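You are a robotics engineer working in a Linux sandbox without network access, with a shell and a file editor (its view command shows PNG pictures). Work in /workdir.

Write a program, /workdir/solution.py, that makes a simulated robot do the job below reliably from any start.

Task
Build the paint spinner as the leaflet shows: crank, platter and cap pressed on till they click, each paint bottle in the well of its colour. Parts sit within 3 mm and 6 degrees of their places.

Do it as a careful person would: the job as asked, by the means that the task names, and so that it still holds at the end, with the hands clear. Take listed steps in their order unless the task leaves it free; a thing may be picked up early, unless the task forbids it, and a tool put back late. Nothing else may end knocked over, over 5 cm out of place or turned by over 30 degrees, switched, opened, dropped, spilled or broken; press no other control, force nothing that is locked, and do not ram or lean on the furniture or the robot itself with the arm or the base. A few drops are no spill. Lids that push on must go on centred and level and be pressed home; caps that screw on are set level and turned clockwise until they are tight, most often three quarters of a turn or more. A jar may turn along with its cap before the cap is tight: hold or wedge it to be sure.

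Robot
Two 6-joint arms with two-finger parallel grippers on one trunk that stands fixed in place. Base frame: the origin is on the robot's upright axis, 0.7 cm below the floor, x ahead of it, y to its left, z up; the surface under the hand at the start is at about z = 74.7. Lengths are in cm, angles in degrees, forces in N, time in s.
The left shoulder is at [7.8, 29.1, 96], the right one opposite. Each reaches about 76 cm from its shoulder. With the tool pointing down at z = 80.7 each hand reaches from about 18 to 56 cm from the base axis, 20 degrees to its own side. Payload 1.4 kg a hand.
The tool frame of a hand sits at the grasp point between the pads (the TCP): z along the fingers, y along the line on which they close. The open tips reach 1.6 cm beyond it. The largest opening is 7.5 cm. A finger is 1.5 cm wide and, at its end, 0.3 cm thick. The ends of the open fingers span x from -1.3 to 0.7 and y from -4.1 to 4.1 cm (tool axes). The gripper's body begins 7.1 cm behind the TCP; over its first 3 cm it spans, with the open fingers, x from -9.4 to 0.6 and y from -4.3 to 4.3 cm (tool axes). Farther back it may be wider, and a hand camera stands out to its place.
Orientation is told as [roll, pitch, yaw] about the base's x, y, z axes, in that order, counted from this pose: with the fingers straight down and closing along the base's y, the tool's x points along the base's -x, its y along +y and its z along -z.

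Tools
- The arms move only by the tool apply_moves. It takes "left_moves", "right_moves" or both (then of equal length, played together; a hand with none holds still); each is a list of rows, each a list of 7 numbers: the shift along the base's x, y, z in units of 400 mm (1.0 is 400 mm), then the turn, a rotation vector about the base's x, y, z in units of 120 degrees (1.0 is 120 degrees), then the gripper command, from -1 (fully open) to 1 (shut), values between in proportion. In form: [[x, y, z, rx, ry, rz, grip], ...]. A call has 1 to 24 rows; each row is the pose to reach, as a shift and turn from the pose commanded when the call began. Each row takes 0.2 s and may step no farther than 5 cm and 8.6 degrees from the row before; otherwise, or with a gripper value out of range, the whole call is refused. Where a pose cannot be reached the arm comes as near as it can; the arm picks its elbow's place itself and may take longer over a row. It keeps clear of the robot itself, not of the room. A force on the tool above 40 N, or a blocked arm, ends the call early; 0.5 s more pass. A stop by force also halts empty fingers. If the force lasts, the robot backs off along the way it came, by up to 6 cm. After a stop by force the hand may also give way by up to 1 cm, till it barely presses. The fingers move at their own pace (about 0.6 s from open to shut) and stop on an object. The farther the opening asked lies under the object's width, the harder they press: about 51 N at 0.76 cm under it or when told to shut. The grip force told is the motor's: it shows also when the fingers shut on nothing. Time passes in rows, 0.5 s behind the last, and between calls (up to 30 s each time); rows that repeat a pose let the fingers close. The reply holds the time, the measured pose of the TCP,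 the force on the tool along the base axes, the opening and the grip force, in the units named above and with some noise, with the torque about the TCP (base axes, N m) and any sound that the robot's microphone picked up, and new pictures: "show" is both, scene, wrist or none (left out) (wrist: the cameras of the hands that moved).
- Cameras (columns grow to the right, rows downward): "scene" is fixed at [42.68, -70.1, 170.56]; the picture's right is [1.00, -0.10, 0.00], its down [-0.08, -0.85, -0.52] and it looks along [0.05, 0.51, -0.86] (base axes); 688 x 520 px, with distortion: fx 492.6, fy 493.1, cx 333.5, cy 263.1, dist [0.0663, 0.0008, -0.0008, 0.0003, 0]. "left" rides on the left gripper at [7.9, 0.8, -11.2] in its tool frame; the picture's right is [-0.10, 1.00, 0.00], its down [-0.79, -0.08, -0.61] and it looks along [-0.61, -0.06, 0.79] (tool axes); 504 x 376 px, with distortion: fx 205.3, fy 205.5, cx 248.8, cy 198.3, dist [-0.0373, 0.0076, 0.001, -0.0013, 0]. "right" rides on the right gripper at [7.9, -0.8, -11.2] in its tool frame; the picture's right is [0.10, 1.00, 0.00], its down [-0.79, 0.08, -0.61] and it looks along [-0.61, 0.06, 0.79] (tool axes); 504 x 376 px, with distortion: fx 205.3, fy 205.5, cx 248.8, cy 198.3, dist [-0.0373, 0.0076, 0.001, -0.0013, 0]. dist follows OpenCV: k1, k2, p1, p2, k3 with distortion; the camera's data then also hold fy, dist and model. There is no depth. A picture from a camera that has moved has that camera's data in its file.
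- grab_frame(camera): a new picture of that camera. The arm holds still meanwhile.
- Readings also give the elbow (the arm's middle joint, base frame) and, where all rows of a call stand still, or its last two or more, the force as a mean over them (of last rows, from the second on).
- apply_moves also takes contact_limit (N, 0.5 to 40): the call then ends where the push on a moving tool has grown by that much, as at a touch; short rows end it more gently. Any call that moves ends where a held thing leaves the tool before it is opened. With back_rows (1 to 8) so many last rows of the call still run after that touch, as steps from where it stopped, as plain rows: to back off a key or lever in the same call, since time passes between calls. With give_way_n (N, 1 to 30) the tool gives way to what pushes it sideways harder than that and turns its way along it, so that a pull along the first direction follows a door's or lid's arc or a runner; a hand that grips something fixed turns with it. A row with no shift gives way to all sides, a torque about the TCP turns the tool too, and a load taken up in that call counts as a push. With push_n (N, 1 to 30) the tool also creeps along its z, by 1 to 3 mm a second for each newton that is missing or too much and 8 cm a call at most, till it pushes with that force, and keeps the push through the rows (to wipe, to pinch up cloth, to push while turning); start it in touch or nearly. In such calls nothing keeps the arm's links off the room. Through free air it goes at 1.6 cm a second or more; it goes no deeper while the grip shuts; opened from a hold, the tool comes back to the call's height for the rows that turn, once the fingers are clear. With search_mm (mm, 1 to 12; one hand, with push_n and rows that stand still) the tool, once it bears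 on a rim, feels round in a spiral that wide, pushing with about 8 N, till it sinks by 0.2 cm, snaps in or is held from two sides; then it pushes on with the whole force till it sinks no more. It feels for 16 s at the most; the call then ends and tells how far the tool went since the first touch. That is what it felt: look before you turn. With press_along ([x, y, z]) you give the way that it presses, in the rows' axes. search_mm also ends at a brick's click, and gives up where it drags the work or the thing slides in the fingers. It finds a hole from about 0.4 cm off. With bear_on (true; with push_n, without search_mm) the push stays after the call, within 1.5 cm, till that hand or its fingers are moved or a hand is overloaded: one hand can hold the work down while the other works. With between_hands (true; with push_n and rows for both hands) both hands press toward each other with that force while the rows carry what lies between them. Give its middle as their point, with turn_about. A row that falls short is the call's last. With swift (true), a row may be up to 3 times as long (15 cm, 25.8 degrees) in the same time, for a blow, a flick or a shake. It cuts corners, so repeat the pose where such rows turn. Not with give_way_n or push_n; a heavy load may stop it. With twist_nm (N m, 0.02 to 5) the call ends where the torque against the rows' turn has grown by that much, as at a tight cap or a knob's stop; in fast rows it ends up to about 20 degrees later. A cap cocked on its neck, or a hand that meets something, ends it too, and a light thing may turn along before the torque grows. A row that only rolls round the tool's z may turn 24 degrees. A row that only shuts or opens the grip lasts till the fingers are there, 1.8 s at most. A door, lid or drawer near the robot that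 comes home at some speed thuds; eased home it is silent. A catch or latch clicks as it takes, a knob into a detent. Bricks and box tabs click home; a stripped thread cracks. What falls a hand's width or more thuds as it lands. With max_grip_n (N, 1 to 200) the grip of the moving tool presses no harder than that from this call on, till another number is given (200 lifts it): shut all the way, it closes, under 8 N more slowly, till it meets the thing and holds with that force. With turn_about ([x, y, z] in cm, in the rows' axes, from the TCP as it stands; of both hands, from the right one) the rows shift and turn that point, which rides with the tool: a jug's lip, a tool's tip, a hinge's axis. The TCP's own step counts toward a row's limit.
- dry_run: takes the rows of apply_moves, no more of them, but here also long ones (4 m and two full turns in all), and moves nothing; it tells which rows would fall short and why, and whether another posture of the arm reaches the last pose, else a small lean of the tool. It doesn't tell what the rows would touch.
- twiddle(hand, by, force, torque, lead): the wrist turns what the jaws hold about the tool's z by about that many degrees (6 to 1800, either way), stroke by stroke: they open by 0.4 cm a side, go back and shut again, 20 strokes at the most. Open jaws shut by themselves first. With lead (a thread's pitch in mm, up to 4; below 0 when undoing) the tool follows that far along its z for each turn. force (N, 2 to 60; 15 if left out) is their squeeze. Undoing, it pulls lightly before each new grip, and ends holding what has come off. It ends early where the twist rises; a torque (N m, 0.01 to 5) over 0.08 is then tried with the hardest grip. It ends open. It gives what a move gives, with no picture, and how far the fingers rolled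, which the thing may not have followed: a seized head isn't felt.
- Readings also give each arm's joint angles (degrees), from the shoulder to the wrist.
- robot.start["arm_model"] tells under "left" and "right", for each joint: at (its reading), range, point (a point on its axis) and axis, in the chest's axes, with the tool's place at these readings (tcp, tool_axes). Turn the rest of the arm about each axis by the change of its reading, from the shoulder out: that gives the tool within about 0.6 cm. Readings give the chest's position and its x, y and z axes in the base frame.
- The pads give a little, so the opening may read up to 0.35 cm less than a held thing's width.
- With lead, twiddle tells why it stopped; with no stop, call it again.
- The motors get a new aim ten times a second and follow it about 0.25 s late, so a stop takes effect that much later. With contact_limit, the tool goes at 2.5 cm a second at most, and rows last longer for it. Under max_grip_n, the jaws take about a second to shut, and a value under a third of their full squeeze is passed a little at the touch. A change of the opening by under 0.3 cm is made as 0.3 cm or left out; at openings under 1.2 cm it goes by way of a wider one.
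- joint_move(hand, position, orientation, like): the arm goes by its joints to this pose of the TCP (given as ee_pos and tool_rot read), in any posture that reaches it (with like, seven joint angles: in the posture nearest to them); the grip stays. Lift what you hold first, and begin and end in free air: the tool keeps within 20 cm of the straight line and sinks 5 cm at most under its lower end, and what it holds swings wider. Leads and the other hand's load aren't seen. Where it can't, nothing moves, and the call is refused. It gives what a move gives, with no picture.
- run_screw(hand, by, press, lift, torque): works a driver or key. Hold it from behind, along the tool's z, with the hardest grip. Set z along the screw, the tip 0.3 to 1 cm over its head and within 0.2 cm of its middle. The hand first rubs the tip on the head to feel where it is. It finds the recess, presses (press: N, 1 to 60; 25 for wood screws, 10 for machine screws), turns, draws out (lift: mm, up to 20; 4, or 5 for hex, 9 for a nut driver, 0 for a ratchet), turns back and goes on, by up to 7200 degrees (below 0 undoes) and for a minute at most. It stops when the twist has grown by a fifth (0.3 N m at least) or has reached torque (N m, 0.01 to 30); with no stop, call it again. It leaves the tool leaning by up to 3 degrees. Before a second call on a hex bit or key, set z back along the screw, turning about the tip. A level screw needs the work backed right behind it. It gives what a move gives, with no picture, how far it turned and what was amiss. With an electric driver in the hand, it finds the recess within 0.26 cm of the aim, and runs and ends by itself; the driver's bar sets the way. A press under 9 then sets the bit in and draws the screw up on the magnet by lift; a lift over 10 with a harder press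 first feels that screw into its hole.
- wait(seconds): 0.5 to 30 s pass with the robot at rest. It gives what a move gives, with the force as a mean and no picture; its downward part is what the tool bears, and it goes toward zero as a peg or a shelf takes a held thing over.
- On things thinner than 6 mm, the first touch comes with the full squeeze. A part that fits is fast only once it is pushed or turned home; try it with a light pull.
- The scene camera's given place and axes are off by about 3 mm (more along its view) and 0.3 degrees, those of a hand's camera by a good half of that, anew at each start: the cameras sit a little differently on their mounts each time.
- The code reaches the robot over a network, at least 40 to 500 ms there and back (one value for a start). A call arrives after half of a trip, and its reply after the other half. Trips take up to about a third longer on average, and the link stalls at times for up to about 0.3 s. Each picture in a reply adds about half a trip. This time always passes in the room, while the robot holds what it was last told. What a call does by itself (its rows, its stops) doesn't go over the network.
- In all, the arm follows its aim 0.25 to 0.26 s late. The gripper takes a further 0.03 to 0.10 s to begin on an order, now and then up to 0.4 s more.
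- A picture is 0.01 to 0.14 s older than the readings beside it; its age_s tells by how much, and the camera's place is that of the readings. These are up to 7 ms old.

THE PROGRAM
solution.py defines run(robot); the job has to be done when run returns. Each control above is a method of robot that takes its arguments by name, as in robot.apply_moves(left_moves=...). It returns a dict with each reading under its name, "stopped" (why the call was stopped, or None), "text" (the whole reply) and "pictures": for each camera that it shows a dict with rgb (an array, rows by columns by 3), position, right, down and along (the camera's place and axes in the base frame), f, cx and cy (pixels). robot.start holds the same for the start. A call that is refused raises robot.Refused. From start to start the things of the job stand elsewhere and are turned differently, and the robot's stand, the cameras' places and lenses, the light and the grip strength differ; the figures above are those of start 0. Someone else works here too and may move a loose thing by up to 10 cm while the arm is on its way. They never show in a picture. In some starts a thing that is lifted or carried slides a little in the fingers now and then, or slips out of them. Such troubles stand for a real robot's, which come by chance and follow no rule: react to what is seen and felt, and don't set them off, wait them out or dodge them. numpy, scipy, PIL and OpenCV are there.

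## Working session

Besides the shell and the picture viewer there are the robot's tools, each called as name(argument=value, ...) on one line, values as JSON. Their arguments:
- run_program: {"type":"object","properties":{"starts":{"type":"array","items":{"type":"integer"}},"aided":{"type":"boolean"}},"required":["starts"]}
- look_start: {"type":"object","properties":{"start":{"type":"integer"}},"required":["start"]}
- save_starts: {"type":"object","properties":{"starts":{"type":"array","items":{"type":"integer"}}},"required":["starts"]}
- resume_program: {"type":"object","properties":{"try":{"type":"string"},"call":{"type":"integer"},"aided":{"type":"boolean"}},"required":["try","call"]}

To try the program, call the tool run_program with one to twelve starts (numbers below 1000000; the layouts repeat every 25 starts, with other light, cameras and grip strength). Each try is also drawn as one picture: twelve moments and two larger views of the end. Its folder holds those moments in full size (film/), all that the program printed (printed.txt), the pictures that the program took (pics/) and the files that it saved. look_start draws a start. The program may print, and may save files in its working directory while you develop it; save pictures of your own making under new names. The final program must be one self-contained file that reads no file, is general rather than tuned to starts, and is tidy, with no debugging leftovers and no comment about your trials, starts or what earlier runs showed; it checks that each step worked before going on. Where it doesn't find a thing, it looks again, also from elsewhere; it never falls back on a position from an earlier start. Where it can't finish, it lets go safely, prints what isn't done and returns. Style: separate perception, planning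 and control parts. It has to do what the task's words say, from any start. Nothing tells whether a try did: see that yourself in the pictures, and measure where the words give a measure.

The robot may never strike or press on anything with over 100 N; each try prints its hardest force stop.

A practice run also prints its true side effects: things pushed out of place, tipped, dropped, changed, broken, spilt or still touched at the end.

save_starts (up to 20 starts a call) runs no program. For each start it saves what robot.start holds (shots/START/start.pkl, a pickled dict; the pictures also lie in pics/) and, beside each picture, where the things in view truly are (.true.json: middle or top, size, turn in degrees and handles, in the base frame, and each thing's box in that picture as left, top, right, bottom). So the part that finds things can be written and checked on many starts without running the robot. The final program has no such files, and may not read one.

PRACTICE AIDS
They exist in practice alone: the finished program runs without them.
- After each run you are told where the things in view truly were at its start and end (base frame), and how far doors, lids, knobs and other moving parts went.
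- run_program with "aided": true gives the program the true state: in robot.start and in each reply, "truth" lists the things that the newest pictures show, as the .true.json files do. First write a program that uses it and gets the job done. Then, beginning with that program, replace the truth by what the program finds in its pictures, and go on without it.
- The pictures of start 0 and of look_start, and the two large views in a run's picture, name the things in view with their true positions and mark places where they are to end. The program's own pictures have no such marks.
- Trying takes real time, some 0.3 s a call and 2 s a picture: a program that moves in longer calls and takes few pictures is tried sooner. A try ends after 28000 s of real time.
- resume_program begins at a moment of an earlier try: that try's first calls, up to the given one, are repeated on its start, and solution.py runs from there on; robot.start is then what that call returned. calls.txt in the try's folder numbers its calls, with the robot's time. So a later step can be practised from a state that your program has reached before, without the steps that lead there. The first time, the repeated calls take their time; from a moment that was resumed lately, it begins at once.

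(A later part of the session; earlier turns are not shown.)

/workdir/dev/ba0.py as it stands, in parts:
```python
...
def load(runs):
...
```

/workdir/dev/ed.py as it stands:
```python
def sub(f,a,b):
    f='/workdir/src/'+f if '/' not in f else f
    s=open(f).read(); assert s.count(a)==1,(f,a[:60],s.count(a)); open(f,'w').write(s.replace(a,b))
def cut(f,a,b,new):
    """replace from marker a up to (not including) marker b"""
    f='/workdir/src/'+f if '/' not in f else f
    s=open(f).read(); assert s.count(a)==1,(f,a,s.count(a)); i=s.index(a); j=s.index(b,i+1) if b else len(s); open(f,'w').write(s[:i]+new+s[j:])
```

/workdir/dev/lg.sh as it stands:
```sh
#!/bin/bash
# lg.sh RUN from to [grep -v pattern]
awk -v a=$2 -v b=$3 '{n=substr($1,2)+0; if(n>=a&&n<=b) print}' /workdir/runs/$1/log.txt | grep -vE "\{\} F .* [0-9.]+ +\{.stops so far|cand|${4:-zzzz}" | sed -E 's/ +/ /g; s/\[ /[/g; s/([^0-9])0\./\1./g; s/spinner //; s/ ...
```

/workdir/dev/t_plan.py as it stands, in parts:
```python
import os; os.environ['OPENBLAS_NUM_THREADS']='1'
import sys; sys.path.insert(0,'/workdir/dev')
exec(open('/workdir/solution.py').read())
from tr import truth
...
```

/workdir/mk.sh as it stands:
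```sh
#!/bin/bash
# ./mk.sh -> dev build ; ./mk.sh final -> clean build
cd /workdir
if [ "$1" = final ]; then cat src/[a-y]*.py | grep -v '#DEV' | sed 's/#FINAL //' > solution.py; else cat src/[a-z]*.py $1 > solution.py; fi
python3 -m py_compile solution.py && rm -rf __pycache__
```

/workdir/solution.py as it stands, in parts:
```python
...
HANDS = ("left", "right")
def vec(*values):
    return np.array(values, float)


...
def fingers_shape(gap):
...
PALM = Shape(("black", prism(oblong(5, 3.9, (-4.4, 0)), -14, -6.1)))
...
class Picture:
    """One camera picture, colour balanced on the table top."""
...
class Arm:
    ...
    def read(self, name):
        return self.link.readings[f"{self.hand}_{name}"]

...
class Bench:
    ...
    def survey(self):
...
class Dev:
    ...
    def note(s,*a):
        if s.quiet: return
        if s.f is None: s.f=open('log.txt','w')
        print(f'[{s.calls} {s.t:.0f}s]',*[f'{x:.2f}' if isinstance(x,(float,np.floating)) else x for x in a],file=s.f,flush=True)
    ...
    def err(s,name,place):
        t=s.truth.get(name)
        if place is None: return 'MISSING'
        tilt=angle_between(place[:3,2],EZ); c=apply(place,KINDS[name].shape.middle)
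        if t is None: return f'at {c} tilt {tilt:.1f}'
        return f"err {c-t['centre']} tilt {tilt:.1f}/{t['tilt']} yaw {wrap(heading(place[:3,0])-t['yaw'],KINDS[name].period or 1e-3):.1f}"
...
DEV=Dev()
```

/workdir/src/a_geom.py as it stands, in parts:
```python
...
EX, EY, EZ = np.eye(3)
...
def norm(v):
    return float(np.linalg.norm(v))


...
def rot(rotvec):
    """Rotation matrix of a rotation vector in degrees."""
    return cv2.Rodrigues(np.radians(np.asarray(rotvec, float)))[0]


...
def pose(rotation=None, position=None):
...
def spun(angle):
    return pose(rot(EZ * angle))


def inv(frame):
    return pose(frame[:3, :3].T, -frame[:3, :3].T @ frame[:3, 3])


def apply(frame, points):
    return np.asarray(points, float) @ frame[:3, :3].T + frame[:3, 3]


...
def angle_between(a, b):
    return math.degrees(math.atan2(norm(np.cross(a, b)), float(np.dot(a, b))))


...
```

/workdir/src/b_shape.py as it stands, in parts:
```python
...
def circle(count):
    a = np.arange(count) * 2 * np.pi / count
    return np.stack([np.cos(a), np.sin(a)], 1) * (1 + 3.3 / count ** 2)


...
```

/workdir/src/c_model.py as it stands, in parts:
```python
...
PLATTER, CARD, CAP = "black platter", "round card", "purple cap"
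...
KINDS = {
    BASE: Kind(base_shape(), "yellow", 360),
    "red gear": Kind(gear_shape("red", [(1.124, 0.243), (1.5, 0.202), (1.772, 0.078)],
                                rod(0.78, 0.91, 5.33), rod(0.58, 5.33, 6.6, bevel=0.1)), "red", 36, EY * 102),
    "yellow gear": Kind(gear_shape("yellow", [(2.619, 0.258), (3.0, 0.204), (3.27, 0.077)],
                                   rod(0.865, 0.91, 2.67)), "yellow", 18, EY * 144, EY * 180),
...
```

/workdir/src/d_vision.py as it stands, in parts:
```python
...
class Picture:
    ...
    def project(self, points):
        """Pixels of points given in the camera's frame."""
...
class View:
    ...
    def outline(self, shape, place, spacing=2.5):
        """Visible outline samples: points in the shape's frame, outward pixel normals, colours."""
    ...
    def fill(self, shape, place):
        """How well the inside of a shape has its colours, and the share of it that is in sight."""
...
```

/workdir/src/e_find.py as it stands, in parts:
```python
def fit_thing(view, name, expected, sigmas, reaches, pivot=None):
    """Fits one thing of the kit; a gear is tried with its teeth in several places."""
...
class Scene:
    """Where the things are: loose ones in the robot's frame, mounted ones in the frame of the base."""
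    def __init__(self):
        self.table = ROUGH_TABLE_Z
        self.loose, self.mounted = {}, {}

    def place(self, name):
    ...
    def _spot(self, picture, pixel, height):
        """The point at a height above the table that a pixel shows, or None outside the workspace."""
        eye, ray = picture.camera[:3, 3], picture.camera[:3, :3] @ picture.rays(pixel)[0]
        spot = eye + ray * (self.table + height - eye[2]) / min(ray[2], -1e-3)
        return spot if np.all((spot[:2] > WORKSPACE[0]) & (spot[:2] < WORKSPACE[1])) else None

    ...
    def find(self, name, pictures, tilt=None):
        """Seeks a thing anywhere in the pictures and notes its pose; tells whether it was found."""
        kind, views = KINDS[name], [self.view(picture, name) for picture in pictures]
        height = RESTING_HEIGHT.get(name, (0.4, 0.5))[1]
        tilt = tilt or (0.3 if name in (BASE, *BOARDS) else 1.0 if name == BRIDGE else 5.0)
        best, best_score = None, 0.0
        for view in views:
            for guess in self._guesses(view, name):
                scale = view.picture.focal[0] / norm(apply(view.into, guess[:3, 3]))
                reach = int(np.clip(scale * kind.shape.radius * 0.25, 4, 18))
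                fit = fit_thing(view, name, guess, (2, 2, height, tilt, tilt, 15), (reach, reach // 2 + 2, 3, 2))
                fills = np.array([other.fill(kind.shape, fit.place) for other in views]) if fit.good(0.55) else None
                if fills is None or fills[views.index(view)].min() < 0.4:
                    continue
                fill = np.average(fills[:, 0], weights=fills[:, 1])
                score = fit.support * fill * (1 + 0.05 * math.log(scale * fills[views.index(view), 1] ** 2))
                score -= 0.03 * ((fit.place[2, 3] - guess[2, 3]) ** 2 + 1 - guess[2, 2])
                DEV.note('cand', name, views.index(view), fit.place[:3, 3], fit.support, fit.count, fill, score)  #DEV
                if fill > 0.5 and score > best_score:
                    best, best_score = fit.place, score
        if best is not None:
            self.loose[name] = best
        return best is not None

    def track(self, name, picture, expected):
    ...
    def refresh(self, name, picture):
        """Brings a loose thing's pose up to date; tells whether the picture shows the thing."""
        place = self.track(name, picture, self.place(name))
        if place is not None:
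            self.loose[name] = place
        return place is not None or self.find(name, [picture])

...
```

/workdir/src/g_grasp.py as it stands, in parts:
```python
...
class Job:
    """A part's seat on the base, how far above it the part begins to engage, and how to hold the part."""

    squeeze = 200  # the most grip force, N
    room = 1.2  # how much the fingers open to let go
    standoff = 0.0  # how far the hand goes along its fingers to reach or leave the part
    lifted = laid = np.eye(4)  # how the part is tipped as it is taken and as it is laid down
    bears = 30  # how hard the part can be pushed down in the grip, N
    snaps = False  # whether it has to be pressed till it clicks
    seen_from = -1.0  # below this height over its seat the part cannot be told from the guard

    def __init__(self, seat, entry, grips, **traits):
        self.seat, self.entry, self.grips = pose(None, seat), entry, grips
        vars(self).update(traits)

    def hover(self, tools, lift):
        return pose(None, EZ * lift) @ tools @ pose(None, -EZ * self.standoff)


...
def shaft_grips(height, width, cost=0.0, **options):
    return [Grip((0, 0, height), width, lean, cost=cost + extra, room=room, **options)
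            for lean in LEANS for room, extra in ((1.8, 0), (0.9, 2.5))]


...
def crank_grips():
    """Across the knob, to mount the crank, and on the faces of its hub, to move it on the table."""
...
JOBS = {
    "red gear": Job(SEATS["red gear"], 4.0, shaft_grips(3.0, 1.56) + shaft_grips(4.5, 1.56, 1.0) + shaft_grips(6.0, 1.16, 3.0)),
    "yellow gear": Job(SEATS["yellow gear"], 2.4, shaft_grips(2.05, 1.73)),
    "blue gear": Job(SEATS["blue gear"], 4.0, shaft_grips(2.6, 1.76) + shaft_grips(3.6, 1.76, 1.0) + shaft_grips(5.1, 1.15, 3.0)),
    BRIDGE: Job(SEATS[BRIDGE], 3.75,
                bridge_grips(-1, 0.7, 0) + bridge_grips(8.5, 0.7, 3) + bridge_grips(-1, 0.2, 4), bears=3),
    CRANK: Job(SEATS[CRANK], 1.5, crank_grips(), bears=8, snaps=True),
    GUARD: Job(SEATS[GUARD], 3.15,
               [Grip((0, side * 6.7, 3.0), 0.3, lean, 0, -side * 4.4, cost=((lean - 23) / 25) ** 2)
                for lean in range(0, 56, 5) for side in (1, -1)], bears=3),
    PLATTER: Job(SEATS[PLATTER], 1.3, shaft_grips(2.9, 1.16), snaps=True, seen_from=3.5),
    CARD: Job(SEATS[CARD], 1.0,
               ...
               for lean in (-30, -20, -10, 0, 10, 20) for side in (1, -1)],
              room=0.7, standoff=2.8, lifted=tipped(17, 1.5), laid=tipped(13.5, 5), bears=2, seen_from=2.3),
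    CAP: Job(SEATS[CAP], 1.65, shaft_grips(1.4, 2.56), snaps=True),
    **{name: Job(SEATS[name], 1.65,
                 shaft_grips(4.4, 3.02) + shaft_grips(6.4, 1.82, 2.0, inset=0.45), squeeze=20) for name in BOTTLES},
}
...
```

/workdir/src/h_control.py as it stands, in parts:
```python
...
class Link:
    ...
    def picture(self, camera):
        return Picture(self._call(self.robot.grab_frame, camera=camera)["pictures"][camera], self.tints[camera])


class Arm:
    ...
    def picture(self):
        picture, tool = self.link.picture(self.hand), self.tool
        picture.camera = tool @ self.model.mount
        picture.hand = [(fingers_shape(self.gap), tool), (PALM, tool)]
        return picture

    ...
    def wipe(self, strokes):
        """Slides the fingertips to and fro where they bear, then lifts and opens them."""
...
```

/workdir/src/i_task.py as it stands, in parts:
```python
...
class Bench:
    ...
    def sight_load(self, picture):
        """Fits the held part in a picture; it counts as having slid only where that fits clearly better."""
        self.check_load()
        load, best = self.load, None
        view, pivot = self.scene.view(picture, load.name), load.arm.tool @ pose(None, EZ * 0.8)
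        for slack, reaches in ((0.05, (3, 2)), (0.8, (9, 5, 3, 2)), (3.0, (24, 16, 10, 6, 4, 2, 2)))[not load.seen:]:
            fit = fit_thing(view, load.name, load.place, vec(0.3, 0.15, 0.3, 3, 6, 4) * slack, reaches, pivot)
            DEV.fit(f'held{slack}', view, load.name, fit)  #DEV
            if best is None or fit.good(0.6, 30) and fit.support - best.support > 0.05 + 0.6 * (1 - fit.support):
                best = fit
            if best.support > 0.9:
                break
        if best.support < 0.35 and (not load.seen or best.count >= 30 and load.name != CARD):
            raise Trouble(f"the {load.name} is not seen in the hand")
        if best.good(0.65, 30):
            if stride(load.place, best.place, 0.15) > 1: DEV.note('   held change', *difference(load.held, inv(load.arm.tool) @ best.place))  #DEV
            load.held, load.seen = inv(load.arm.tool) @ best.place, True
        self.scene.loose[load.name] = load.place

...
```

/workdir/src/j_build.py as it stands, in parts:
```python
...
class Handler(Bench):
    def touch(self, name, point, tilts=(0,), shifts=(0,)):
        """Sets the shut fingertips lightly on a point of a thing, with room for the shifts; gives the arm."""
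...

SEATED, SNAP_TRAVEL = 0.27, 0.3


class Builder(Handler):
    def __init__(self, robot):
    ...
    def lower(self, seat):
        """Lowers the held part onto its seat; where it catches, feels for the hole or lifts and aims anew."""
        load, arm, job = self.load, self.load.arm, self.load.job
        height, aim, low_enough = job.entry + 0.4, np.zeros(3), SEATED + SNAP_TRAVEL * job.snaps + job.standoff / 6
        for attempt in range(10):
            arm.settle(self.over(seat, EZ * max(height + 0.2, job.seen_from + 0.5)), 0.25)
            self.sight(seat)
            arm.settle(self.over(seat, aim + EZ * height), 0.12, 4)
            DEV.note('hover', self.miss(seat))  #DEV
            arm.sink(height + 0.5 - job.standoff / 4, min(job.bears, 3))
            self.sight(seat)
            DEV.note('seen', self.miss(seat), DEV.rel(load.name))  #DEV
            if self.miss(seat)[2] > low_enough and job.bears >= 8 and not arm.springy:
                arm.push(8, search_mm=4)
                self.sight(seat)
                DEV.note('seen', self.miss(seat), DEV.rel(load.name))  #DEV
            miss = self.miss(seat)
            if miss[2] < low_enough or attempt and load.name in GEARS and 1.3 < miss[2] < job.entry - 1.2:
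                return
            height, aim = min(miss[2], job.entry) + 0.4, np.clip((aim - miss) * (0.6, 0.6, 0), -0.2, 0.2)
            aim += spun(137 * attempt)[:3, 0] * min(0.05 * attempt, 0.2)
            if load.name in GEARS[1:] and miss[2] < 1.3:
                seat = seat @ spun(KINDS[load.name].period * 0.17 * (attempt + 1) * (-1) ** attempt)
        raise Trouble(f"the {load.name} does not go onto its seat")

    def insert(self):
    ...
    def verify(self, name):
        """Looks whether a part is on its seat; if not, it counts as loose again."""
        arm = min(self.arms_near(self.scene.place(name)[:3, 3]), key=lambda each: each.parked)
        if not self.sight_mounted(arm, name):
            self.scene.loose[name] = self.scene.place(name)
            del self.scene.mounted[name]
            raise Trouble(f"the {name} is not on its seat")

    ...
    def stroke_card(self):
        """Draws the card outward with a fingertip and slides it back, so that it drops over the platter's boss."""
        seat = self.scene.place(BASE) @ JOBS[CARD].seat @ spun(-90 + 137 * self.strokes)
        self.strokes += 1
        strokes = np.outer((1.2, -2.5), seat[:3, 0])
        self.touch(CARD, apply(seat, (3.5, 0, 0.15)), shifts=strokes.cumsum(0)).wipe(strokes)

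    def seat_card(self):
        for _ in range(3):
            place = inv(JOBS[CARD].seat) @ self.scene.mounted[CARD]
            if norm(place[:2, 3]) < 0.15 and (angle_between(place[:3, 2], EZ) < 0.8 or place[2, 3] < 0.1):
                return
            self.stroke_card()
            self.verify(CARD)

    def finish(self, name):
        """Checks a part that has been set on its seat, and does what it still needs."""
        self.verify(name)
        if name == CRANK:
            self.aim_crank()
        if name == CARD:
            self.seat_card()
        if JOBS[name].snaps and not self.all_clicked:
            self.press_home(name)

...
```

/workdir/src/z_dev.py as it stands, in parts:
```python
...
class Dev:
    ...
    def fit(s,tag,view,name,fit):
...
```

```bash
cd /workdir && cat dev/fs.py; python3 dev/fs.py 025_start7 150,152,154,156,157,160 3 0.5; grep -E "cand purple|cmp purple" runs/025_start7/log.txt | cut -c1-120 | head -20
```

```text
# fs.py RUN n1,n2,.. cols scale [crop x,y,w,h]
import sys,cv2; sys.path.insert(0,'/workdir/dev')
from show import tile
sc=float(sys.argv[4]); c=eval(sys.argv[5]) if len(sys.argv)>5 else (0,0,1008,752); ims=[]
for n in sys.argv[2].split(','):
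    run=sys.argv[1]
    if ':' in n: s,n=n.split(':'); run=run+'_start'+s
    im=cv2.resize(cv2.imread(f'/workdir/runs/{run}/fit{int(n):03d}.jpg')[c[1]:c[1]+c[3],c[0]:c[0]+c[2]],None,fx=sc,fy=sc,interpolation=cv2.INTER_AREA)
    cv2.putText(im,run[9:]+':'+n,(3,15),0,.5,(0,0,255),2); ims.append(im)
cv2.imwrite('/workdir/view/v.png',tile(ims,int(sys.argv[3])))
[46 72s] cand purple cap 3 [32.36 51.51 76.53] 1.00 79 0.95 1.00
[46 72s] cand purple cap 3 [32.16 53.62 76.3 ] 0.89 81 0.93 0.85
[46 72s] cand purple cap 3 [32.14 53.59 76.38] 0.90 81 0.93 0.87
[46 72s] cmp purple cap err [ 0.63  0.15 -0.41] tilt 113.5/24 yaw -0.0
[387 701s] cand purple cap 0 [33.46 52.02 76.93] 0.77 141 0.93 0.76
[387 701s] cand purple cap 0 [30.84 52.05 76.84] 0.73 139 0.91 0.70
[387 701s] cand purple cap 0 [30.85 51.84 76.87] 0.73 139 0.93 0.73
[389 705s] cand purple cap 0 [32.77 53.18 75.66] 1.00 150 0.98 1.02
[389 705s] cand purple cap 0 [32.11 51.44 76.48] 0.79 143 0.95 0.80
[389 705s] cand purple cap 0 [32.77 53.19 75.67] 1.00 150 0.98 1.02
[419 764s] cand purple cap 0 [33.41 51.35 76.39] 1.00 105 0.95 1.00
[419 764s] cand purple cap 0 [33.7  53.85 76.5 ] 0.70 105 0.94 0.68
[419 764s] cand purple cap 0 [33.41 51.35 76.4 ] 1.00 105 0.95 1.00
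```

View /workdir/view/v.png

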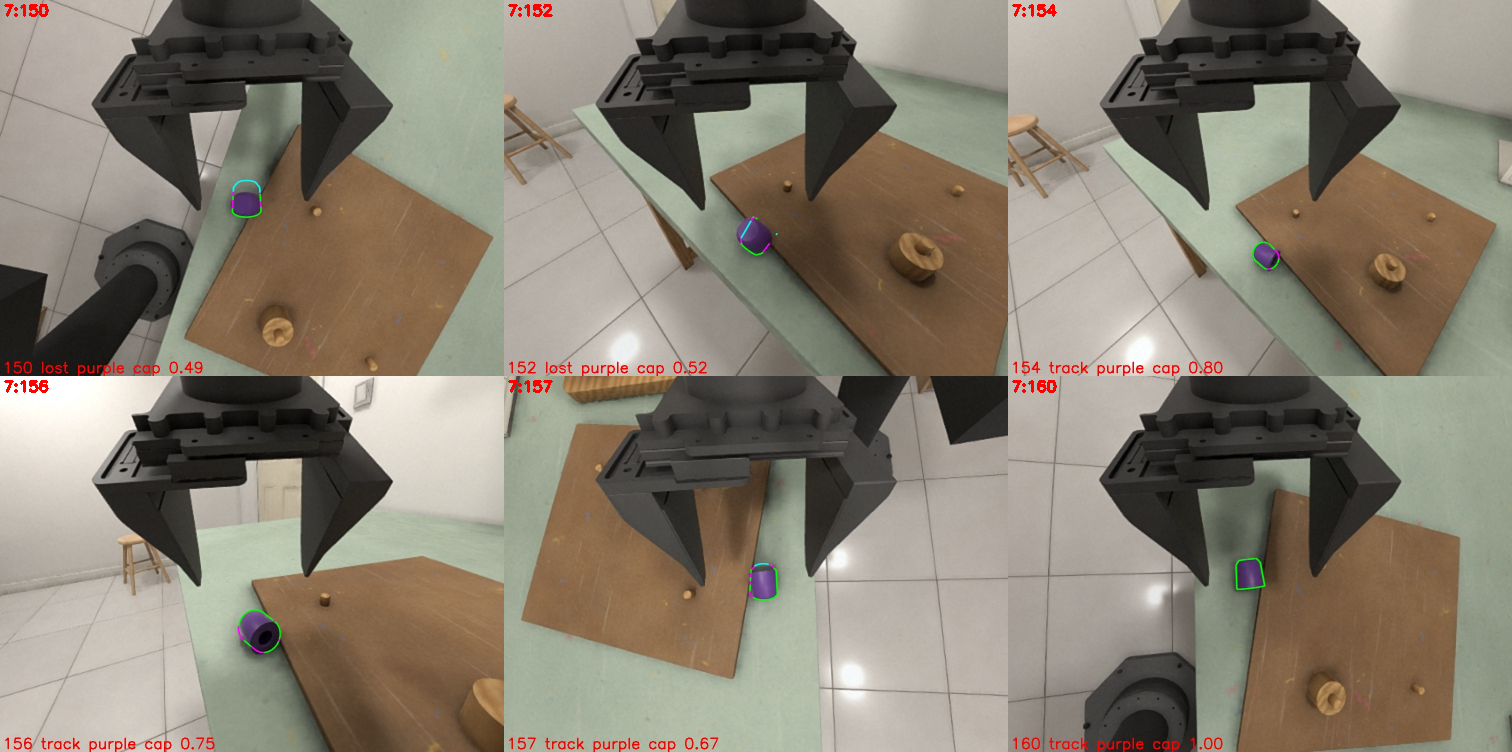

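```bash
cd /workdir && cat src/d_vision.py src/b0_colour.py; sed -n '/^class Shape/,$p' src/b_shape.py
```

```text
# =====================================================================
# Perception: pictures, colours and outline fitting
# =====================================================================

CHROMA_STEP, CHROMA_LOW, CHROMA_CELLS = 0.01, -2.2, 400


def chroma_table():
    """Chance of every hue family over a grid of (log red/green, log blue/green)."""
    axis = CHROMA_LOW + CHROMA_STEP * np.arange(CHROMA_CELLS)
    grid = np.stack(np.meshgrid(axis, axis, indexing="ij"), -1).reshape(-1, 2)
    weights = {}
    for name, (a, b, width) in HUES.items():
        along = np.subtract(b, a)
        share = np.clip((grid - a) @ along / (along @ along), 0, 1)
        off = np.linalg.norm(grid - a - share[:, None] * along, axis=1) / width
        weights[name] = (1 + off ** 2 / 4) ** -3.5
    total = sum(weights.values())
    return {name: (weight / total).astype(np.float32) for name, weight in weights.items()}


CHROMA = chroma_table()


def sample(image, pixels):
    return cv2.remap(image, pixels.astype(np.float32), None, cv2.INTER_LINEAR, borderMode=cv2.BORDER_REPLICATE)


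class Picture:
    """One camera picture, colour balanced on the table top."""

    def __init__(self, data, tints):
        self.rgb = np.asarray(data["rgb"], np.float32)
        self.data = data  #DEV
        self.size = vec(self.rgb.shape[1], self.rgb.shape[0])
        self.focal = vec(data["f"], data.get("fy", data["f"]))
        self.centre = vec(data["cx"], data["cy"])
        self.lens = np.asarray(data.get("dist", np.zeros(5)), float)
        axes = Rotation.from_matrix(np.array([data["right"], data["down"], data["along"]]).T).as_matrix()
        self.told = pose(axes, data["position"])
        self.camera = self.told
        self.hand = []
        smooth = cv2.GaussianBlur(self.rgb, (0, 0), 0.6)
        level = np.log(smooth / self._table_colour(smooth, tints) + 0.06)
        cells = np.clip(((level[..., ::2] - level[..., 1:2]) - CHROMA_LOW) / CHROMA_STEP + 0.5, 0, CHROMA_CELLS - 1)
        self._cells = cells.astype(np.int32) @ np.int32([CHROMA_CELLS, 1])
        self.brightness = level[..., 1]
        self._chances = {}

    def _table_colour(self, smooth, tints):
        """The table's colour; tints collects this camera's colour cast from picture to picture."""
        rows, columns = np.mgrid[2:smooth.shape[0]:5, 2:smooth.shape[1]:5].reshape(2, -1)
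        rays = self.rays(np.stack([columns, rows], 1)) @ self.told[:3, :3].T
        eye = self.told[:3, 3]
        spots = eye + rays * ((ROUGH_TABLE_Z - eye[2]) / np.minimum(rays[:, 2], -1e-3))[:, None]
        pixels = smooth[rows, columns][(abs(spots[:, 0] - 60) < 40) & (abs(spots[:, 1]) < 80)] + 1
        tint = np.log(pixels[:, ::2] / pixels[:, 1:2])
        greenish = (tint.mean(1) < -0.04) & (tint.mean(1) > -0.25) & (tint[:, 0] < 0.06) & (pixels[:, 1] > 60)
        guess = np.median(tints if tints else tint[greenish] if greenish.any() else [(-0.05, -0.15)], axis=0)
        for _ in range(4):
            close = (np.linalg.norm(tint - guess, axis=1) < 0.04) & (pixels[:, 1] > 60)
            if close.sum() < 60:
                break
            guess = np.median(tint[close], axis=0)
        if close.sum() > 400 and len(tints) < 9:
            tints.append(guess)
        guess = np.median(tints, axis=0) if tints else guess
        level = np.median(pixels[close, 1]) if close.sum() >= 30 else np.percentile(smooth[..., 1], 75)
        return (level * np.exp([guess[0], 0, guess[1]])).astype(np.float32)

    def chance(self, colour):
        """Per pixel, how likely it shows this colour."""
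        if colour not in self._chances:
            found = CHROMA[HUE_OF.get(colour, colour)][self._cells]
            if colour == "white":
                found = found * np.clip((self.brightness + 0.95) / 0.45, 0, 1)
            elif colour == "black":
                found = found + CHROMA["table"][self._cells] * np.clip((-0.9 - self.brightness) / 0.4, 0, 1)
                found = found * np.clip((0.05 - self.brightness) / 0.5, 0, 1)
            self._chances[colour] = found.astype(np.float32)
        return self._chances[colour]

    def depth_of(self, colour):
        """Like chance, but black goes on growing with darkness, so that it stands out against shaded white."""
        if colour != "black":
            return self.chance(colour)
        return self.chance(colour) * np.clip(0.55 - self.brightness, 1, 2.2)

    def project(self, points):
        """Pixels of points given in the camera's frame."""
        x, y = np.moveaxis(np.clip(points[..., :2] / np.maximum(points[..., 2:], 1e-3), -2, 2), -1, 0)
        k1, k2, p1, p2, k3 = self.lens
        r2 = x * x + y * y
        gain = 1 + r2 * (k1 + r2 * (k2 + r2 * k3))
        bent = np.stack([x * gain + 2 * p1 * x * y + p2 * (r2 + 2 * x * x),
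                         y * gain + 2 * p2 * x * y + p1 * (r2 + 2 * y * y)], -1)
        return bent * self.focal + self.centre

    def rays(self, pixels):
        flat = ((np.asarray(pixels, float) - self.centre) / self.focal).reshape(-1, 1, 2)
        flat = cv2.undistortPoints(flat, np.eye(3), self.lens)[:, 0]
        return unit(np.column_stack([flat, np.ones(len(flat))]))

    def within(self, pixels, margin):
        return np.all((pixels >= margin) & (pixels <= self.size - 1 - margin), axis=-1)


class View:
    """A picture, its camera's pose in some frame, and the other things that it shows."""

    def __init__(self, picture, camera, others=()):
        self.picture, self.camera, self.into = picture, camera, inv(camera)
        self.others = [Posed(shape, self.into @ place) for shape, place in others]

    def outline(self, shape, place, spacing=2.5):
        """Visible outline samples: points in the shape's frame, outward pixel normals, colours."""
        picture, body = self.picture, Posed(shape, self.into @ place)
        edges = body.outline_edges()
        edges = edges[(body.points[edges, 2] > 0.5).any(1)]
        ends = body.points[edges]
        lengths = np.linalg.norm(unit(ends[:, 1]) - unit(ends[:, 0]), axis=1) * picture.focal[0]
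        marks = np.concatenate([[0], np.cumsum(lengths)])
        spacing = min(spacing, max(marks[-1] / 150, 0.7))
        along = np.arange(spacing / 2, marks[-1], spacing)
        which = np.searchsorted(marks, along, side="right") - 1
        share = (along - marks[which]) / lengths[which]
        far = np.linalg.norm(ends[which], axis=2)
        share = (share * far[:, 0] / (share * far[:, 0] + (1 - share) * far[:, 1]))[:, None]
        points = ends[which, 0] * (1 - share) + ends[which, 1] * share
        pixels = picture.project(points)
        ahead = unit(picture.project(points + 0.01 * unit(ends[which, 1] - ends[which, 0])) - pixels)
        normals = np.stack([-ahead[:, 1], ahead[:, 0]], 1)
        keep = np.flatnonzero(picture.within(pixels, 4) & (points[:, 2] > 1))
        if not len(keep):
            return np.zeros((0, 3)), np.zeros((0, 2)), np.zeros(0, int)
        points, pixels, normals = points[keep], pixels[keep], normals[keep]
        colours = shape.colours[edges[which[keep], 0]]
        outward = picture.rays(pixels + normals) - picture.rays(pixels)
        rays = np.concatenate([unit(unit(points) + outward * step) for step in (0.05, 2.2, -1.8)])
        nearness, hue, owner = (a.reshape(3, -1) for a in cast_all([body] + self.others, rays))
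        hidden = nearness * (np.linalg.norm(points, axis=1) - vec(0.06, 1.0, 1.0)[:, None]) > 1
        good = ~hidden[0] & (hue[0] != colours) & (hue[1] != colours) & (hue[2] == colours) & (owner[2] == 0)
        good &= ~(hidden[1] & (owner[1] > 0))
        self.trace = edges[which[keep]][good], share[keep][good]  #DEV
        return apply(inv(self.into @ place), points[good]), normals[good], colours[good]

    def find_edges(self, pixels, normals, colours, reach):
        """Per sample, the offset along its normal at which its colour ends, and how clearly."""
        steps = np.arange(-2 * reach - 8, 2 * reach + 9) * 0.5
        line = pixels[:, None] + steps[None, :, None] * normals[:, None]
        aside = normals[:, None, ::-1] * (0.7, -0.7)
        inside = np.zeros(line.shape[:2], np.float32)
        for colour in np.unique(colours):
            rows, chance = colours == colour, self.picture.depth_of(COLOURS[colour])
            inside[rows] = (sample(chance, line[rows] + aside[rows]) + sample(chance, line[rows] - aside[rows])) / 2
        rgb = (sample(self.picture.rgb, line + aside) + sample(self.picture.rgb, line - aside)) / 2
        kernel = np.float32([[0.5, 1, 1, 1, 0.8, 0.4, 0, -0.4, -0.8, -1, -1, -1, -0.5]]) / 4.7
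        drop = cv2.filter2D(inside, -1, kernel, borderType=cv2.BORDER_REPLICATE)
        best = np.argmax(np.where(abs(steps) <= reach, drop * (1 - 0.35 * (steps / reach) ** 2), -1), axis=1)
        rows = np.arange(len(best))
        slope = cv2.filter2D(rgb, -1, np.float32([[1, 2, 0, -2, -1]]) / 4, borderType=cv2.BORDER_REPLICATE)
        change = rgb[rows, best - 4] - rgb[rows, best + 4]
        change = unit(change - GREY_DISCOUNT * change.mean(1, keepdims=True))
        strength = np.einsum("nsc,nc->ns", slope, change)
        near = abs(np.arange(len(steps)) - best[:, None])
        peak = np.argmax(np.where(near <= 4, strength * (1 - 0.02 * near ** 2), -1e3), axis=1)
        a, b, c = (strength[rows, peak + k] for k in (-1, 0, 1))
        offset = steps[peak] + np.clip(0.25 * (a - c) / np.minimum(a - 2 * b + c, -1e-3), -0.5, 0.5)
        clarity = np.clip((drop[rows, best] - 0.2) / 0.3, 0, 1) * np.clip(b / 3, 0, 1)
        return offset, clarity * self.picture.within(pixels + offset[:, None] * normals, 2)

    def polygons(self, shape, place):
        """Colour and pixel hull of each solid, in the order in which to paint them."""
        points = apply(self.into @ place, shape.points)
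        rank = apply(place, shape.points)[:, 2] - 0.05 * np.linalg.norm(points, axis=1)
        pixels = self.picture.project(points).astype(np.float32)
        return [(COLOURS[shape.colours[a]], cv2.convexHull(pixels[a:b])[:, 0])
                for a, b in sorted(shape.spans, key=lambda span: rank[span[0]:span[1]].mean())
                if points[a:b, 2].min() > 1]

    def fill(self, shape, place):
        """How well the inside of a shape has its colours, and the share of it that is in sight."""
        body = Posed(shape, self.into @ place)
        pixels = self.picture.project(body.points)
        low, high = pixels.min(0), pixels.max(0)
        if body.points[:, 2].min() < 1 or not self.picture.within(pixels, 0).any():
            return 0.0, 0.0
        pixels = low + (np.mgrid[0:20, 0:20].reshape(2, -1).T + 0.5) / 20 * (high - low)
        rays = self.picture.rays(pixels)
        nearness, colours = body.cast(rays)
        seen = (nearness > cast_all(self.others, rays)[0] * 0.98) & self.picture.within(pixels, 0)
        spots = np.rint(pixels[seen]).astype(int)
        chances = [self.picture.chance(COLOURS[colour])[y, x] for colour, (x, y) in zip(colours[seen], spots)]
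        return (float(np.mean(chances)), seen.sum() / (nearness > 0).sum()) if chances else (0.0, 0.0)


class Fit:
    """A fitted pose, its covariance, and the share of the outline that the picture confirms."""

    def __init__(self, place, covariance, support, count):
        self.place, self.covariance, self.support, self.count = place, covariance, support, count

    def good(self, support=0.6, count=25):
        return self.support >= support and self.count >= count


def nudge(step):
    return pose(rot(step[3:6]), step[:3])


def fit_outline(views, shape, expected, pivot, sigmas, reaches=(10, 5, 3, 2), start=None):
    """Moves a shape till its outline lies on the pictures' edges.

    It may stray from the expected pose by sigmas: three shifts and three turns in the pivot's frame.
    """
    stiffness = 1 / np.append(sigmas, EDGE_BIAS) ** 2
    local = inv(pivot) @ expected
    begin = np.eye(4) if start is None else inv(pivot) @ start @ inv(local)
    state = np.concatenate([begin[:3, 3], rotvec_of(begin), [0]])
    normal, support, count = np.diag(stiffness), 0.0, 0
    for reach in reaches:
        place, matches = pivot @ nudge(state) @ local, []
        for view in views:
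            points, normals, colours = view.outline(shape, place)
            if len(points):
                pixels = view.picture.project(apply(view.into @ place, points))
                offset, clarity = view.find_edges(pixels, normals, colours, reach)
                matches.append((view, apply(local, points), normals, pixels + offset[:, None] * normals, clarity))
        count = sum(len(match[1]) for match in matches)
        if count < 6:
            return Fit(place, np.linalg.inv(normal)[:6, :6], 0.0, count)
        noise = 0.3 ** 2 * max(1.0, count / 40)
        for scale in np.geomspace(reach * 0.6, max(reach * 0.15, 0.4), 4):
            normal, pull, confirmed = np.diag(stiffness), -stiffness * state, 0
            for view, points, normals, targets, clarity in matches:
                frame, arms = view.into @ pivot, points @ rot(state[3:6]).T
                seen = apply(frame, arms + state[:3])
                miss = np.einsum("ij,ij->i", targets - view.picture.project(seen), normals) - state[6]
                slope = normals * view.picture.focal / seen[:, 2:]
                slope = np.column_stack([slope, -(slope * seen[:, :2]).sum(1) / seen[:, 2]]) @ frame[:3, :3]
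                jacobian = np.column_stack([slope, np.radians(np.cross(arms, slope)), np.ones(len(miss))])
                weight = clarity / (1 + (miss / scale) ** 2 / 2) ** 2 / noise
                normal = normal + jacobian.T @ (jacobian * weight[:, None])
                pull = pull + jacobian.T @ (weight * miss)
                confirmed += np.sum((clarity > 0.3) & (abs(miss) < 1.0))
            state = state + np.linalg.solve(normal, pull)
            support = confirmed / count
    return Fit(pivot @ nudge(state) @ local, np.linalg.inv(normal)[:6, :6], float(support), count)


# =====================================================================
# Colours
# =====================================================================

# Hue families as strokes (from, to, width) in (log red/green, log blue/green), table top = (0, 0).
HUES = {
    "table": ((-0.02, 0.01), (0.015, -0.04), 0.03),
    "grey": ((0.085, 0.09), (0.125, 0.01), 0.03),
    "wood": ((0.26, -0.14), (0.39, -0.42), 0.045),
    "red": ((0.65, 0.05), (1.5, -0.15), 0.09),
    "orange": ((0.6, -0.28), (0.85, -0.9), 0.055),
    "yellow": ((0.25, -0.6), (0.33, -2.2), 0.06),
    "green": ((-0.22, -0.18), (-0.9, -0.7), 0.06),
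    "blue": ((-0.12, 0.42), (-1.1, 0.95), 0.09),
    "purple": ((0.24, 0.32), (0.55, 0.9), 0.06),
}
HUE_OF = {"white": "grey", "black": "grey", "steel": "grey", "brass": "yellow"}
COLOURS = ("table", "wood", "red", "orange", "yellow", "green", "blue", "purple", "white", "black", "steel", "brass")
COLOUR_INDEX = {name: k for k, name in enumerate(COLOURS)}
ROUGH_TABLE_Z = 74.7
GREY_DISCOUNT = 0.6
EDGE_BIAS = 0.1

class Shape:
    """Quad mesh made of (colour, solid) pairs."""

    def __init__(self, *solids):
        points, quads, edges, colours, self.spans = [], [], [], [], []
        self.solids, first = solids, 0
        for colour, rings in solids:
            here = first + np.arange(rings.shape[0] * rings.shape[1]).reshape(rings.shape[:2])
            round_, up = np.roll(here, -1, 1), np.roll(here, -1, 0)
            points.append(rings.reshape(-1, 3))
            quads.append(np.stack([here, round_, np.roll(up, -1, 1), up], -1).reshape(-1, 4))
            edges.append(np.stack([here, round_, here, np.roll(here, 1, 0)], -1).reshape(-1, 4))
            edges.append(np.stack([up, here, here, np.roll(here, 1, 1)], -1).reshape(-1, 4))
            colours.append(np.full(here.size, COLOUR_INDEX[colour]))
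            self.spans.append((first, first + here.size))
            first += here.size
        self.points, self.quads = np.concatenate(points), np.concatenate(quads)
        self.edges, self.colours = np.concatenate(edges), np.concatenate(colours)
        self.middle = (self.points.min(0) + self.points.max(0)) / 2
        self.radius = float(np.linalg.norm(self.points - self.middle, axis=1).max())
        self.hulls = []
        for a, b in self.spans:
            low, high = self.points[a:b].min(0), self.points[a:b].max(0)
            radii = np.linalg.norm((self.points[a:b] - (low + high) / 2)[:, :2], axis=1)
            self.hulls.append(((low + high) / 2, (high - low) / 2, radii.min(), radii.max()))

    def distance(self, points):
        """Rough distance of points (..., 3) from the shape: each solid counts as a box and a tube."""
        least = np.full(points.shape[:-1], np.inf)
        for middle, half, inner, outer in self.hulls:
            x, y, z = np.moveaxis(abs(points - middle), -1, 0)
            radius = np.sqrt(x * x + y * y)
            aside = np.maximum(np.maximum(x - half[0], y - half[1]), np.maximum(radius - outer, inner - radius))
            above = z - half[2]
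            least = np.minimum(least, np.where((aside > 0) & (above > 0), np.sqrt(aside ** 2 + above ** 2),
                                               np.maximum(aside, above)))
        return least


class Posed:
    """A shape as it stands before a camera: casts rays and gives its outline."""

    def __init__(self, shape, in_camera):
        self.shape = shape
        self.points = apply(in_camera, shape.points)
        corners = self.points[shape.quads]
        normals = np.cross(corners[:, 2] - corners[:, 0], corners[:, 3] - corners[:, 1])
        offsets = np.einsum("ij,ij->i", normals, corners.mean(1))
        self.front, self.back = offsets < -1e-9, offsets > 1e-9
        self.faces = np.flatnonzero(self.front)
        corners = corners[self.faces]
        self.fences = np.cross(corners, np.roll(corners, -1, 1)).transpose(1, 2, 0).astype(np.float32)
        self.planes = (normals[self.faces] / offsets[self.faces, None]).T.astype(np.float32)
        self.cones = []
        for a, b in shape.spans:
            rays = unit(self.points[a:b])
            axis = unit(rays.min(0) + rays.max(0))
            least = float((rays @ axis).min())
            self.cones.append((axis, least if least > 0 else -1.0, *np.searchsorted(self.faces, (a, b))))

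    def cast(self, rays):
        """Nearness (1 / distance, 0 for a miss) and colour of the first face on each unit ray."""
        nearness, colour = np.zeros(len(rays)), np.full(len(rays), -1)
        for axis, least, a, b in self.cones:
            chosen = np.flatnonzero(rays @ axis >= least)
            if a == b or not len(chosen):
                continue
            part = rays[chosen].astype(np.float32)
            inside = (part @ self.fences[:, :, a:b]).max(0) <= 1e-6
            near = np.where(inside, part @ self.planes[:, a:b], 0).max(1)
            wins = near > nearness[chosen]
            nearness[chosen[wins]] = near[wins]
            colour[chosen[wins]] = self.shape.colours[self.faces[a]]
        return nearness, colour

    def outline_edges(self):
        """Vertex pairs of the edges between front and back faces, wound like the front face."""
        e = self.shape.edges
        return np.concatenate([e[self.front[e[:, 2]] & self.back[e[:, 3]]][:, :2],
                               e[self.back[e[:, 2]] & self.front[e[:, 3]]][:, 1::-1]])


def cast_all(bodies, rays):
    """Nearness, colour and index of the first of several posed shapes on each ray."""
    nearness, colour, owner = np.zeros(len(rays)), np.full(len(rays), -1), np.full(len(rays), -1)
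    for k, body in enumerate(bodies):
        near, hue = body.cast(rays)
        wins = near > nearness
        nearness[wins], colour[wins], owner[wins] = near[wins], hue[wins], k
    return nearness, colour, owner
```

```bash
cd /workdir && cat > /tmp/e.py <<'EOF'
import sys; sys.path.insert(0,'/workdir/dev')
from ed import sub,cut
# cap attitude
sub('e_find.py','''        self.loose, self.mounted = {}, {}
''','''        self.loose, self.mounted, self.cap_pictures = {}, {}, []
''')
sub('e_find.py','''        best, best_score = None, 0.0
        for view in views:''','''        best, best_score = None, 0.0
        for view in views:''')
sub('e_find.py','''                    best, best_score = fit.place, score
        if best is not None:
            self.loose[name] = best
        return best is not None
''','''                    best, best_score = (fit.place, view.picture), score
        if best is not None:
            self._note(name, *best, pictures)
        return best is not None

    def _note(self, name, place, picture, pictures=()):
        self.loose[name] = place
        if name == CAP:
            others = [each for each in pictures if each is not picture and self.view(each, CAP).fill(KINDS[CAP].shape, place)[0] > 0.3]
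            self.cap_pictures = (self.cap_pictures + others)[-3:] + [picture]
            self.loose[CAP] = self._cap_attitude(place)

    def _cap_attitude(self, place):
        """One outline leaves in doubt which way the cap points; its last few pictures decide together."""
        kind, (*earlier, view) = KINDS[CAP], [self.view(picture, CAP) for picture in self.cap_pictures]
        middle = self._spot(view.picture, view.picture.project(apply(view.into @ place, kind.shape.middle)), 1.6)
        if middle is None:
            return place
        seeds = [rot(EZ * spin) @ rot(EY * tilt) for tilt, step in ((0, 360), (25, 90), (94, 30), (180, 360)) for spin in range(0, 360, step)]
        fits = [fit_thing(view, CAP, pose(seed, middle - seed @ kind.shape.middle), (1, 1, 0.5, 8, 8, 15), (8, 5, 3, 2, 2)) for seed in seeds]

        def score(fit):
            unrest = min(angle_between(fit.place[2, :3] @ EZ * EZ + norm(fit.place[2, :2]) * EX, stance[:3, 2]) for stance in kind.stances)
            again = [fit_thing(other, CAP, fit.place, (0.4, 0.4, 0.4, 1.5, 1.5, 1.5), (8, 4, 2, 2)) for other in earlier]
            return fit.support + 0.6 * sum(each.support ** 3 for each in again) / max(len(again), 1) - unrest / 500

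        return max(sorted(fits, key=lambda fit: -fit.support)[:8], key=score).place
''')
sub('e_find.py','''        if place is not None:
            self.loose[name] = place
        return place is not None or''','''        if place is not None:
            self._note(name, place, picture)
        return place is not None or''')
sub('i_task.py','''            load.held, load.seen = inv(load.arm.tool) @ best.place, True
        self.scene.loose[load.name] = load.place''','''            load.held = inv(load.arm.tool) @ best.place
        self.scene.loose[load.name], load.seen = load.place, True''')
# how low is low enough
sub('g_grasp.py','''    snaps = False  #''','''    drop = 0.3  # from how far above its seat the part may be let go
    snaps = False  #''')
sub('g_grasp.py','crank_grips(), bears=8, snaps=True)','crank_grips(), bears=8, drop=0.57, snaps=True)')
sub('g_grasp.py','for side in (1, -1)], bears=3),','for side in (1, -1)], bears=3, drop=0.6),')
sub('g_grasp.py','shaft_grips(2.9, 1.16), snaps=True','shaft_grips(2.9, 1.16), drop=0.57, snaps=True')
sub('g_grasp.py','bears=2, seen_from=2.3)','bears=2, drop=0.74, seen_from=2.3)')
sub('g_grasp.py','shaft_grips(1.4, 2.56), snaps=True','shaft_grips(1.4, 2.56), drop=0.57, snaps=True')
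sub('g_grasp.py','inset=0.45), squeeze=20)','inset=0.45), squeeze=20, drop=0.45)')
sub('j_build.py','''SEATED, SNAP_TRAVEL = 0.27, 0.3


''','')
sub('j_build.py','''        height, aim, low_enough = job.entry + 0.4, np.zeros(3), SEATED + SNAP_TRAVEL * job.snaps + job.standoff / 6''','''        height, aim = job.entry + 0.4, np.zeros(3)''')
sub('j_build.py','[2] > low_enough and','[2] > job.drop and')
sub('j_build.py','miss[2] < low_enough or','miss[2] < job.drop or')
# card strokes
sub('j_build.py','spun(-90 + 137 * self.strokes)','spun(180 + 150 * self.strokes)')
sub('j_build.py','''        strokes = np.outer((1.2, -2.5), seat[:3, 0])
        self.touch(CARD, apply(seat, (3.5, 0, 0.15)), shifts=strokes.cumsum(0)).wipe(strokes)''','''        arm = self.touch(CARD, apply(seat, (3.5, 0, 0.15)), shifts=np.outer((1.1, -1.1), seat[:3, 0]))
        arm.wipe(np.outer((1.7, -3.4, 0.9), seat[:3, 0]))''')
cut('j_build.py','    def seat_card(self):','    def finish(self','''    def seat_card(self):
        """Strokes the card unless it plainly lies flat, and again while it plainly does not."""
        for most_offset, most_tilt in ((0.12, 0.6), (0.2, 1.25), (0.2, 1.25)):
            place = inv(JOBS[CARD].seat) @ self.scene.mounted[CARD]
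            if norm(place[:2, 3]) < most_offset and angle_between(place[:3, 2], EZ) < most_tilt:
                return
            self.stroke_card()
            self.verify(CARD)

''')
EOF
python3 /tmp/e.py && ./mk.sh && ls runs/025_start7 | grep -v "^fit" | head -30; ls runs/025_start7/pics | sed -n '1,4p;200,204p'
```

```text
calls.txt
cp130.pkl
cp168.pkl
cp264.pkl
cp291.pkl
cp319.pkl
cp385.pkl
cp46.pkl
cp482.pkl
cp509.pkl
cp532.pkl
cp558.pkl
cp577.pkl
cp578.pkl
cp579.pkl
cp580.pkl
cp72.pkl
cp97.pkl
film
film.png
log.txt
pics
printed.txt
solution.py
survey.pkl
000_left.json
000_left.png
000_right.json
000_right.png
467_left.png
471_left.json
471_left.png
473_left.json
473_left.png
```

```bash
cd /workdir && cat > /tmp/e.py <<'EOF'
import sys; sys.path.insert(0,'/workdir/dev')
from ed import sub,cut
cut('e_find.py','            unrest = min(','            again = [','''            unrest = abs(angle_between(fit.place[:3, 2], EZ) - vec(0, 94, 180)).min()
''')
sub('e_find.py','''            self.loose[CAP] = self._cap_attitude(place)
''','''            self.loose[CAP] = self._cap_attitude(place)
            DEV.note('attitude', len(self.cap_pictures), DEV.err(CAP, self.loose[CAP]))  #DEV
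''')
EOF
python3 /tmp/e.py && ./mk.sh && cat > /tmp/t.py <<'EOF'
import os; os.environ['OPENBLAS_NUM_THREADS']='1'
os.chdir('/tmp')
exec(open('/workdir/solution.py').read())
for r in ('025_start7','025_start15','025_start0'):
    table,loose,pics,tints,DEV.truth=pickle.load(open(f'/workdir/runs/{r}/survey.pkl','rb'))
    sc=Scene(); sc.table=table; sc.loose=loose; P=[]
    for k,(d,c,t) in enumerate(pics):
        p=Picture(d,tints[HANDS[k//4]]); p.camera=c; p.hand=[(fingers_shape(7.5),t),(PALM,t)]; P.append(p)
    t0=time.time(); sc.find(CAP,P); print(len(sc.cap_pictures),DEV.err(CAP,sc.loose[CAP]),time.time()-t0)
EOF
python3 /tmp/t.py
```

```text
1 err [ 0.36 -0.32  0.58] tilt 21.9/24 yaw -0.0 0.28351712226867676
2 err [-0.93  1.03 -0.08] tilt 38.2/95 yaw -0.0 0.3001272678375244
3 err [-0.46 -0.43  0.29] tilt 1.5/0 yaw 0.0 0.47608089447021484
```

```bash
cd /workdir && cat >> /tmp/t.py <<'EOF'
    if r=='025_start15':
        ims=[]
        for p in sc.cap_pictures:
            v=sc.view(p,CAP); c=p.project(apply(v.into@sc.loose[CAP],KINDS[CAP].shape.middle)); print(c, norm(apply(v.into,sc.loose[CAP][:3,3])))
            im=cv2.getRectSubPix(p.rgb[:,:,::-1].astype(np.uint8),(60,60),tuple(map(float,c))); im=cv2.resize(im,None,fx=5,fy=5,interpolation=cv2.INTER_CUBIC)
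            pts,n,cc=v.outline(KINDS[CAP].shape,sc.loose[CAP])
            for q in p.project(apply(v.into@sc.loose[CAP],pts)): cv2.circle(im,tuple(int(x) for x in (q-c+30)*5),1,(0,255,0),-1)
            ims.append(im)
        cv2.imwrite('/workdir/view/v.png',np.hstack(ims))
EOF
python3 /tmp/t.py; dev/lg.sh 025_start15 406 481 "held0|held3|held.05|push_n|base base|bowl" 150 | head -30
```

```text
1 err [ 0.36 -0.32  0.58] tilt 21.9/24 yaw -0.0 0.25913310050964355
2 err [-0.93  1.03 -0.08] tilt 38.2/95 yaw -0.0 0.28968191146850586
[306.42 179.47] 44.437589534218986
[333.33   1.35] 32.68572134436436
3 err [-0.46 -0.43  0.29] tilt 1.5/0 yaw 0.0 0.453571081161499
[406] fit#156 base base .91 284 err [.14 .67 .11] tilt .2/0 yaw .9
[406] fit#157 track round card 1.00 62 err [-.04 .7 .17] tilt .9/0 yaw -.0
[406] ON BASE [.09 -.13 .21] .83 -98.98 T [.06 -.03 -.05] tilt 0 yaw -78
[406] ===== purple cap
[406] plan purple cap left 6.49 slant 43.17 [26. 51. 84. 39. 38. 75.] [. . 1.4] 4.36 [36. 32. 75.56]
[408] fit#158 track purple cap .71 130 err [-.83 -.93 .82] tilt 72.5/95 yaw -.0
[408] plan purple cap left 6.43 slant 27.46 [21. 49. 93. 35. 23. -106.] [. . 1.4] 4.36 None
[411] fit#159 lost purple cap .27 150 err [-.76 -.57 .47] tilt 71.5/95 yaw -.0
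[411] plan purple cap left 13.23 slant 2.74 [42. 67. 49. 68. -6. 51.] [. . 1.4] 4.36 [35.67 25.17 76.13]
[414] fit#160 track purple cap .99 150 err [-1.12 .73 -.15] tilt 95.1/95 yaw -.0
[414] plan purple cap left 12.27 slant 4.87 [40. 60. 62. 58. -. 53.] [. . 1.4] 4.36 [34.67 20.17 76.13]
[421] . l 3 [. . .] {'max_grip_n': 200} F [-1.3, -1.8, 1.6] gap 2.41 51.30 
[435] plan purple cap left 9.78 slant 48.99 [-39. 34. 121. 39. 44. 103.] [. . 1.4] 4.36 None
[439] fit#163 track purple cap .94 150 err [-.35 .62 -.13] tilt 96.3/95 yaw .0
[439] plan purple cap left 10.91 slant 51.32 [-40. 35. 121. 38. 46. 102.] [. . 1.4] 4.36 None
[444] . l 3 [. . .] {'max_grip_n': 200} F [.5, -1.5, .7] gap 2.44 51.10 
[448] fit#167 base base .95 297 err [.14 .37 -.08] tilt .3/0 yaw 1.1
[450] fit#169 base base .95 314 err [.1 .32 .01] tilt .4/0 yaw 1.0
[451] hover [-.03 .05 2.11]
[454] fit#173 base base .95 306 err [.05 .32 -.08] tilt .4/0 yaw 1.0
[454] seen [.17 .04 1.4 ] T [.16 .08 1.5 ] tilt 2 yaw 27
[458] fit#175 base base .97 306 err [.12 .32 .04] tilt .5/0 yaw .9
[458] hover [-.04 -.01 1.7 ]
[462] fit#177 base base .95 306 err [.03 .31 -.06] tilt .5/0 yaw 1.0
[462] seen [.11 .03 .01] T [.06 .07 .1 ] tilt 0 yaw 28
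[466] fit#178 base base .96 284 err [.17 .36 -.02] tilt .3/0 yaw 1.1
[466] fit#179 track purple cap 1.00 67 err [-.05 .42 -.43] tilt .8/0 yaw -.0
[466] ON BASE [-.06 -.13 -.13] 1.06 -171.30 T [-.04 -.03 .1 ] tilt 0 yaw 25
[466] touch purple cap left 15.00 (array([-21.55, 46.65, 59.56, 61.4 , -3.78, -.15]), np.float64(25.761694588074082))
[469] fit#180 base base .91 295 err [.12 .67 .03] tilt .1/0 yaw .9
```

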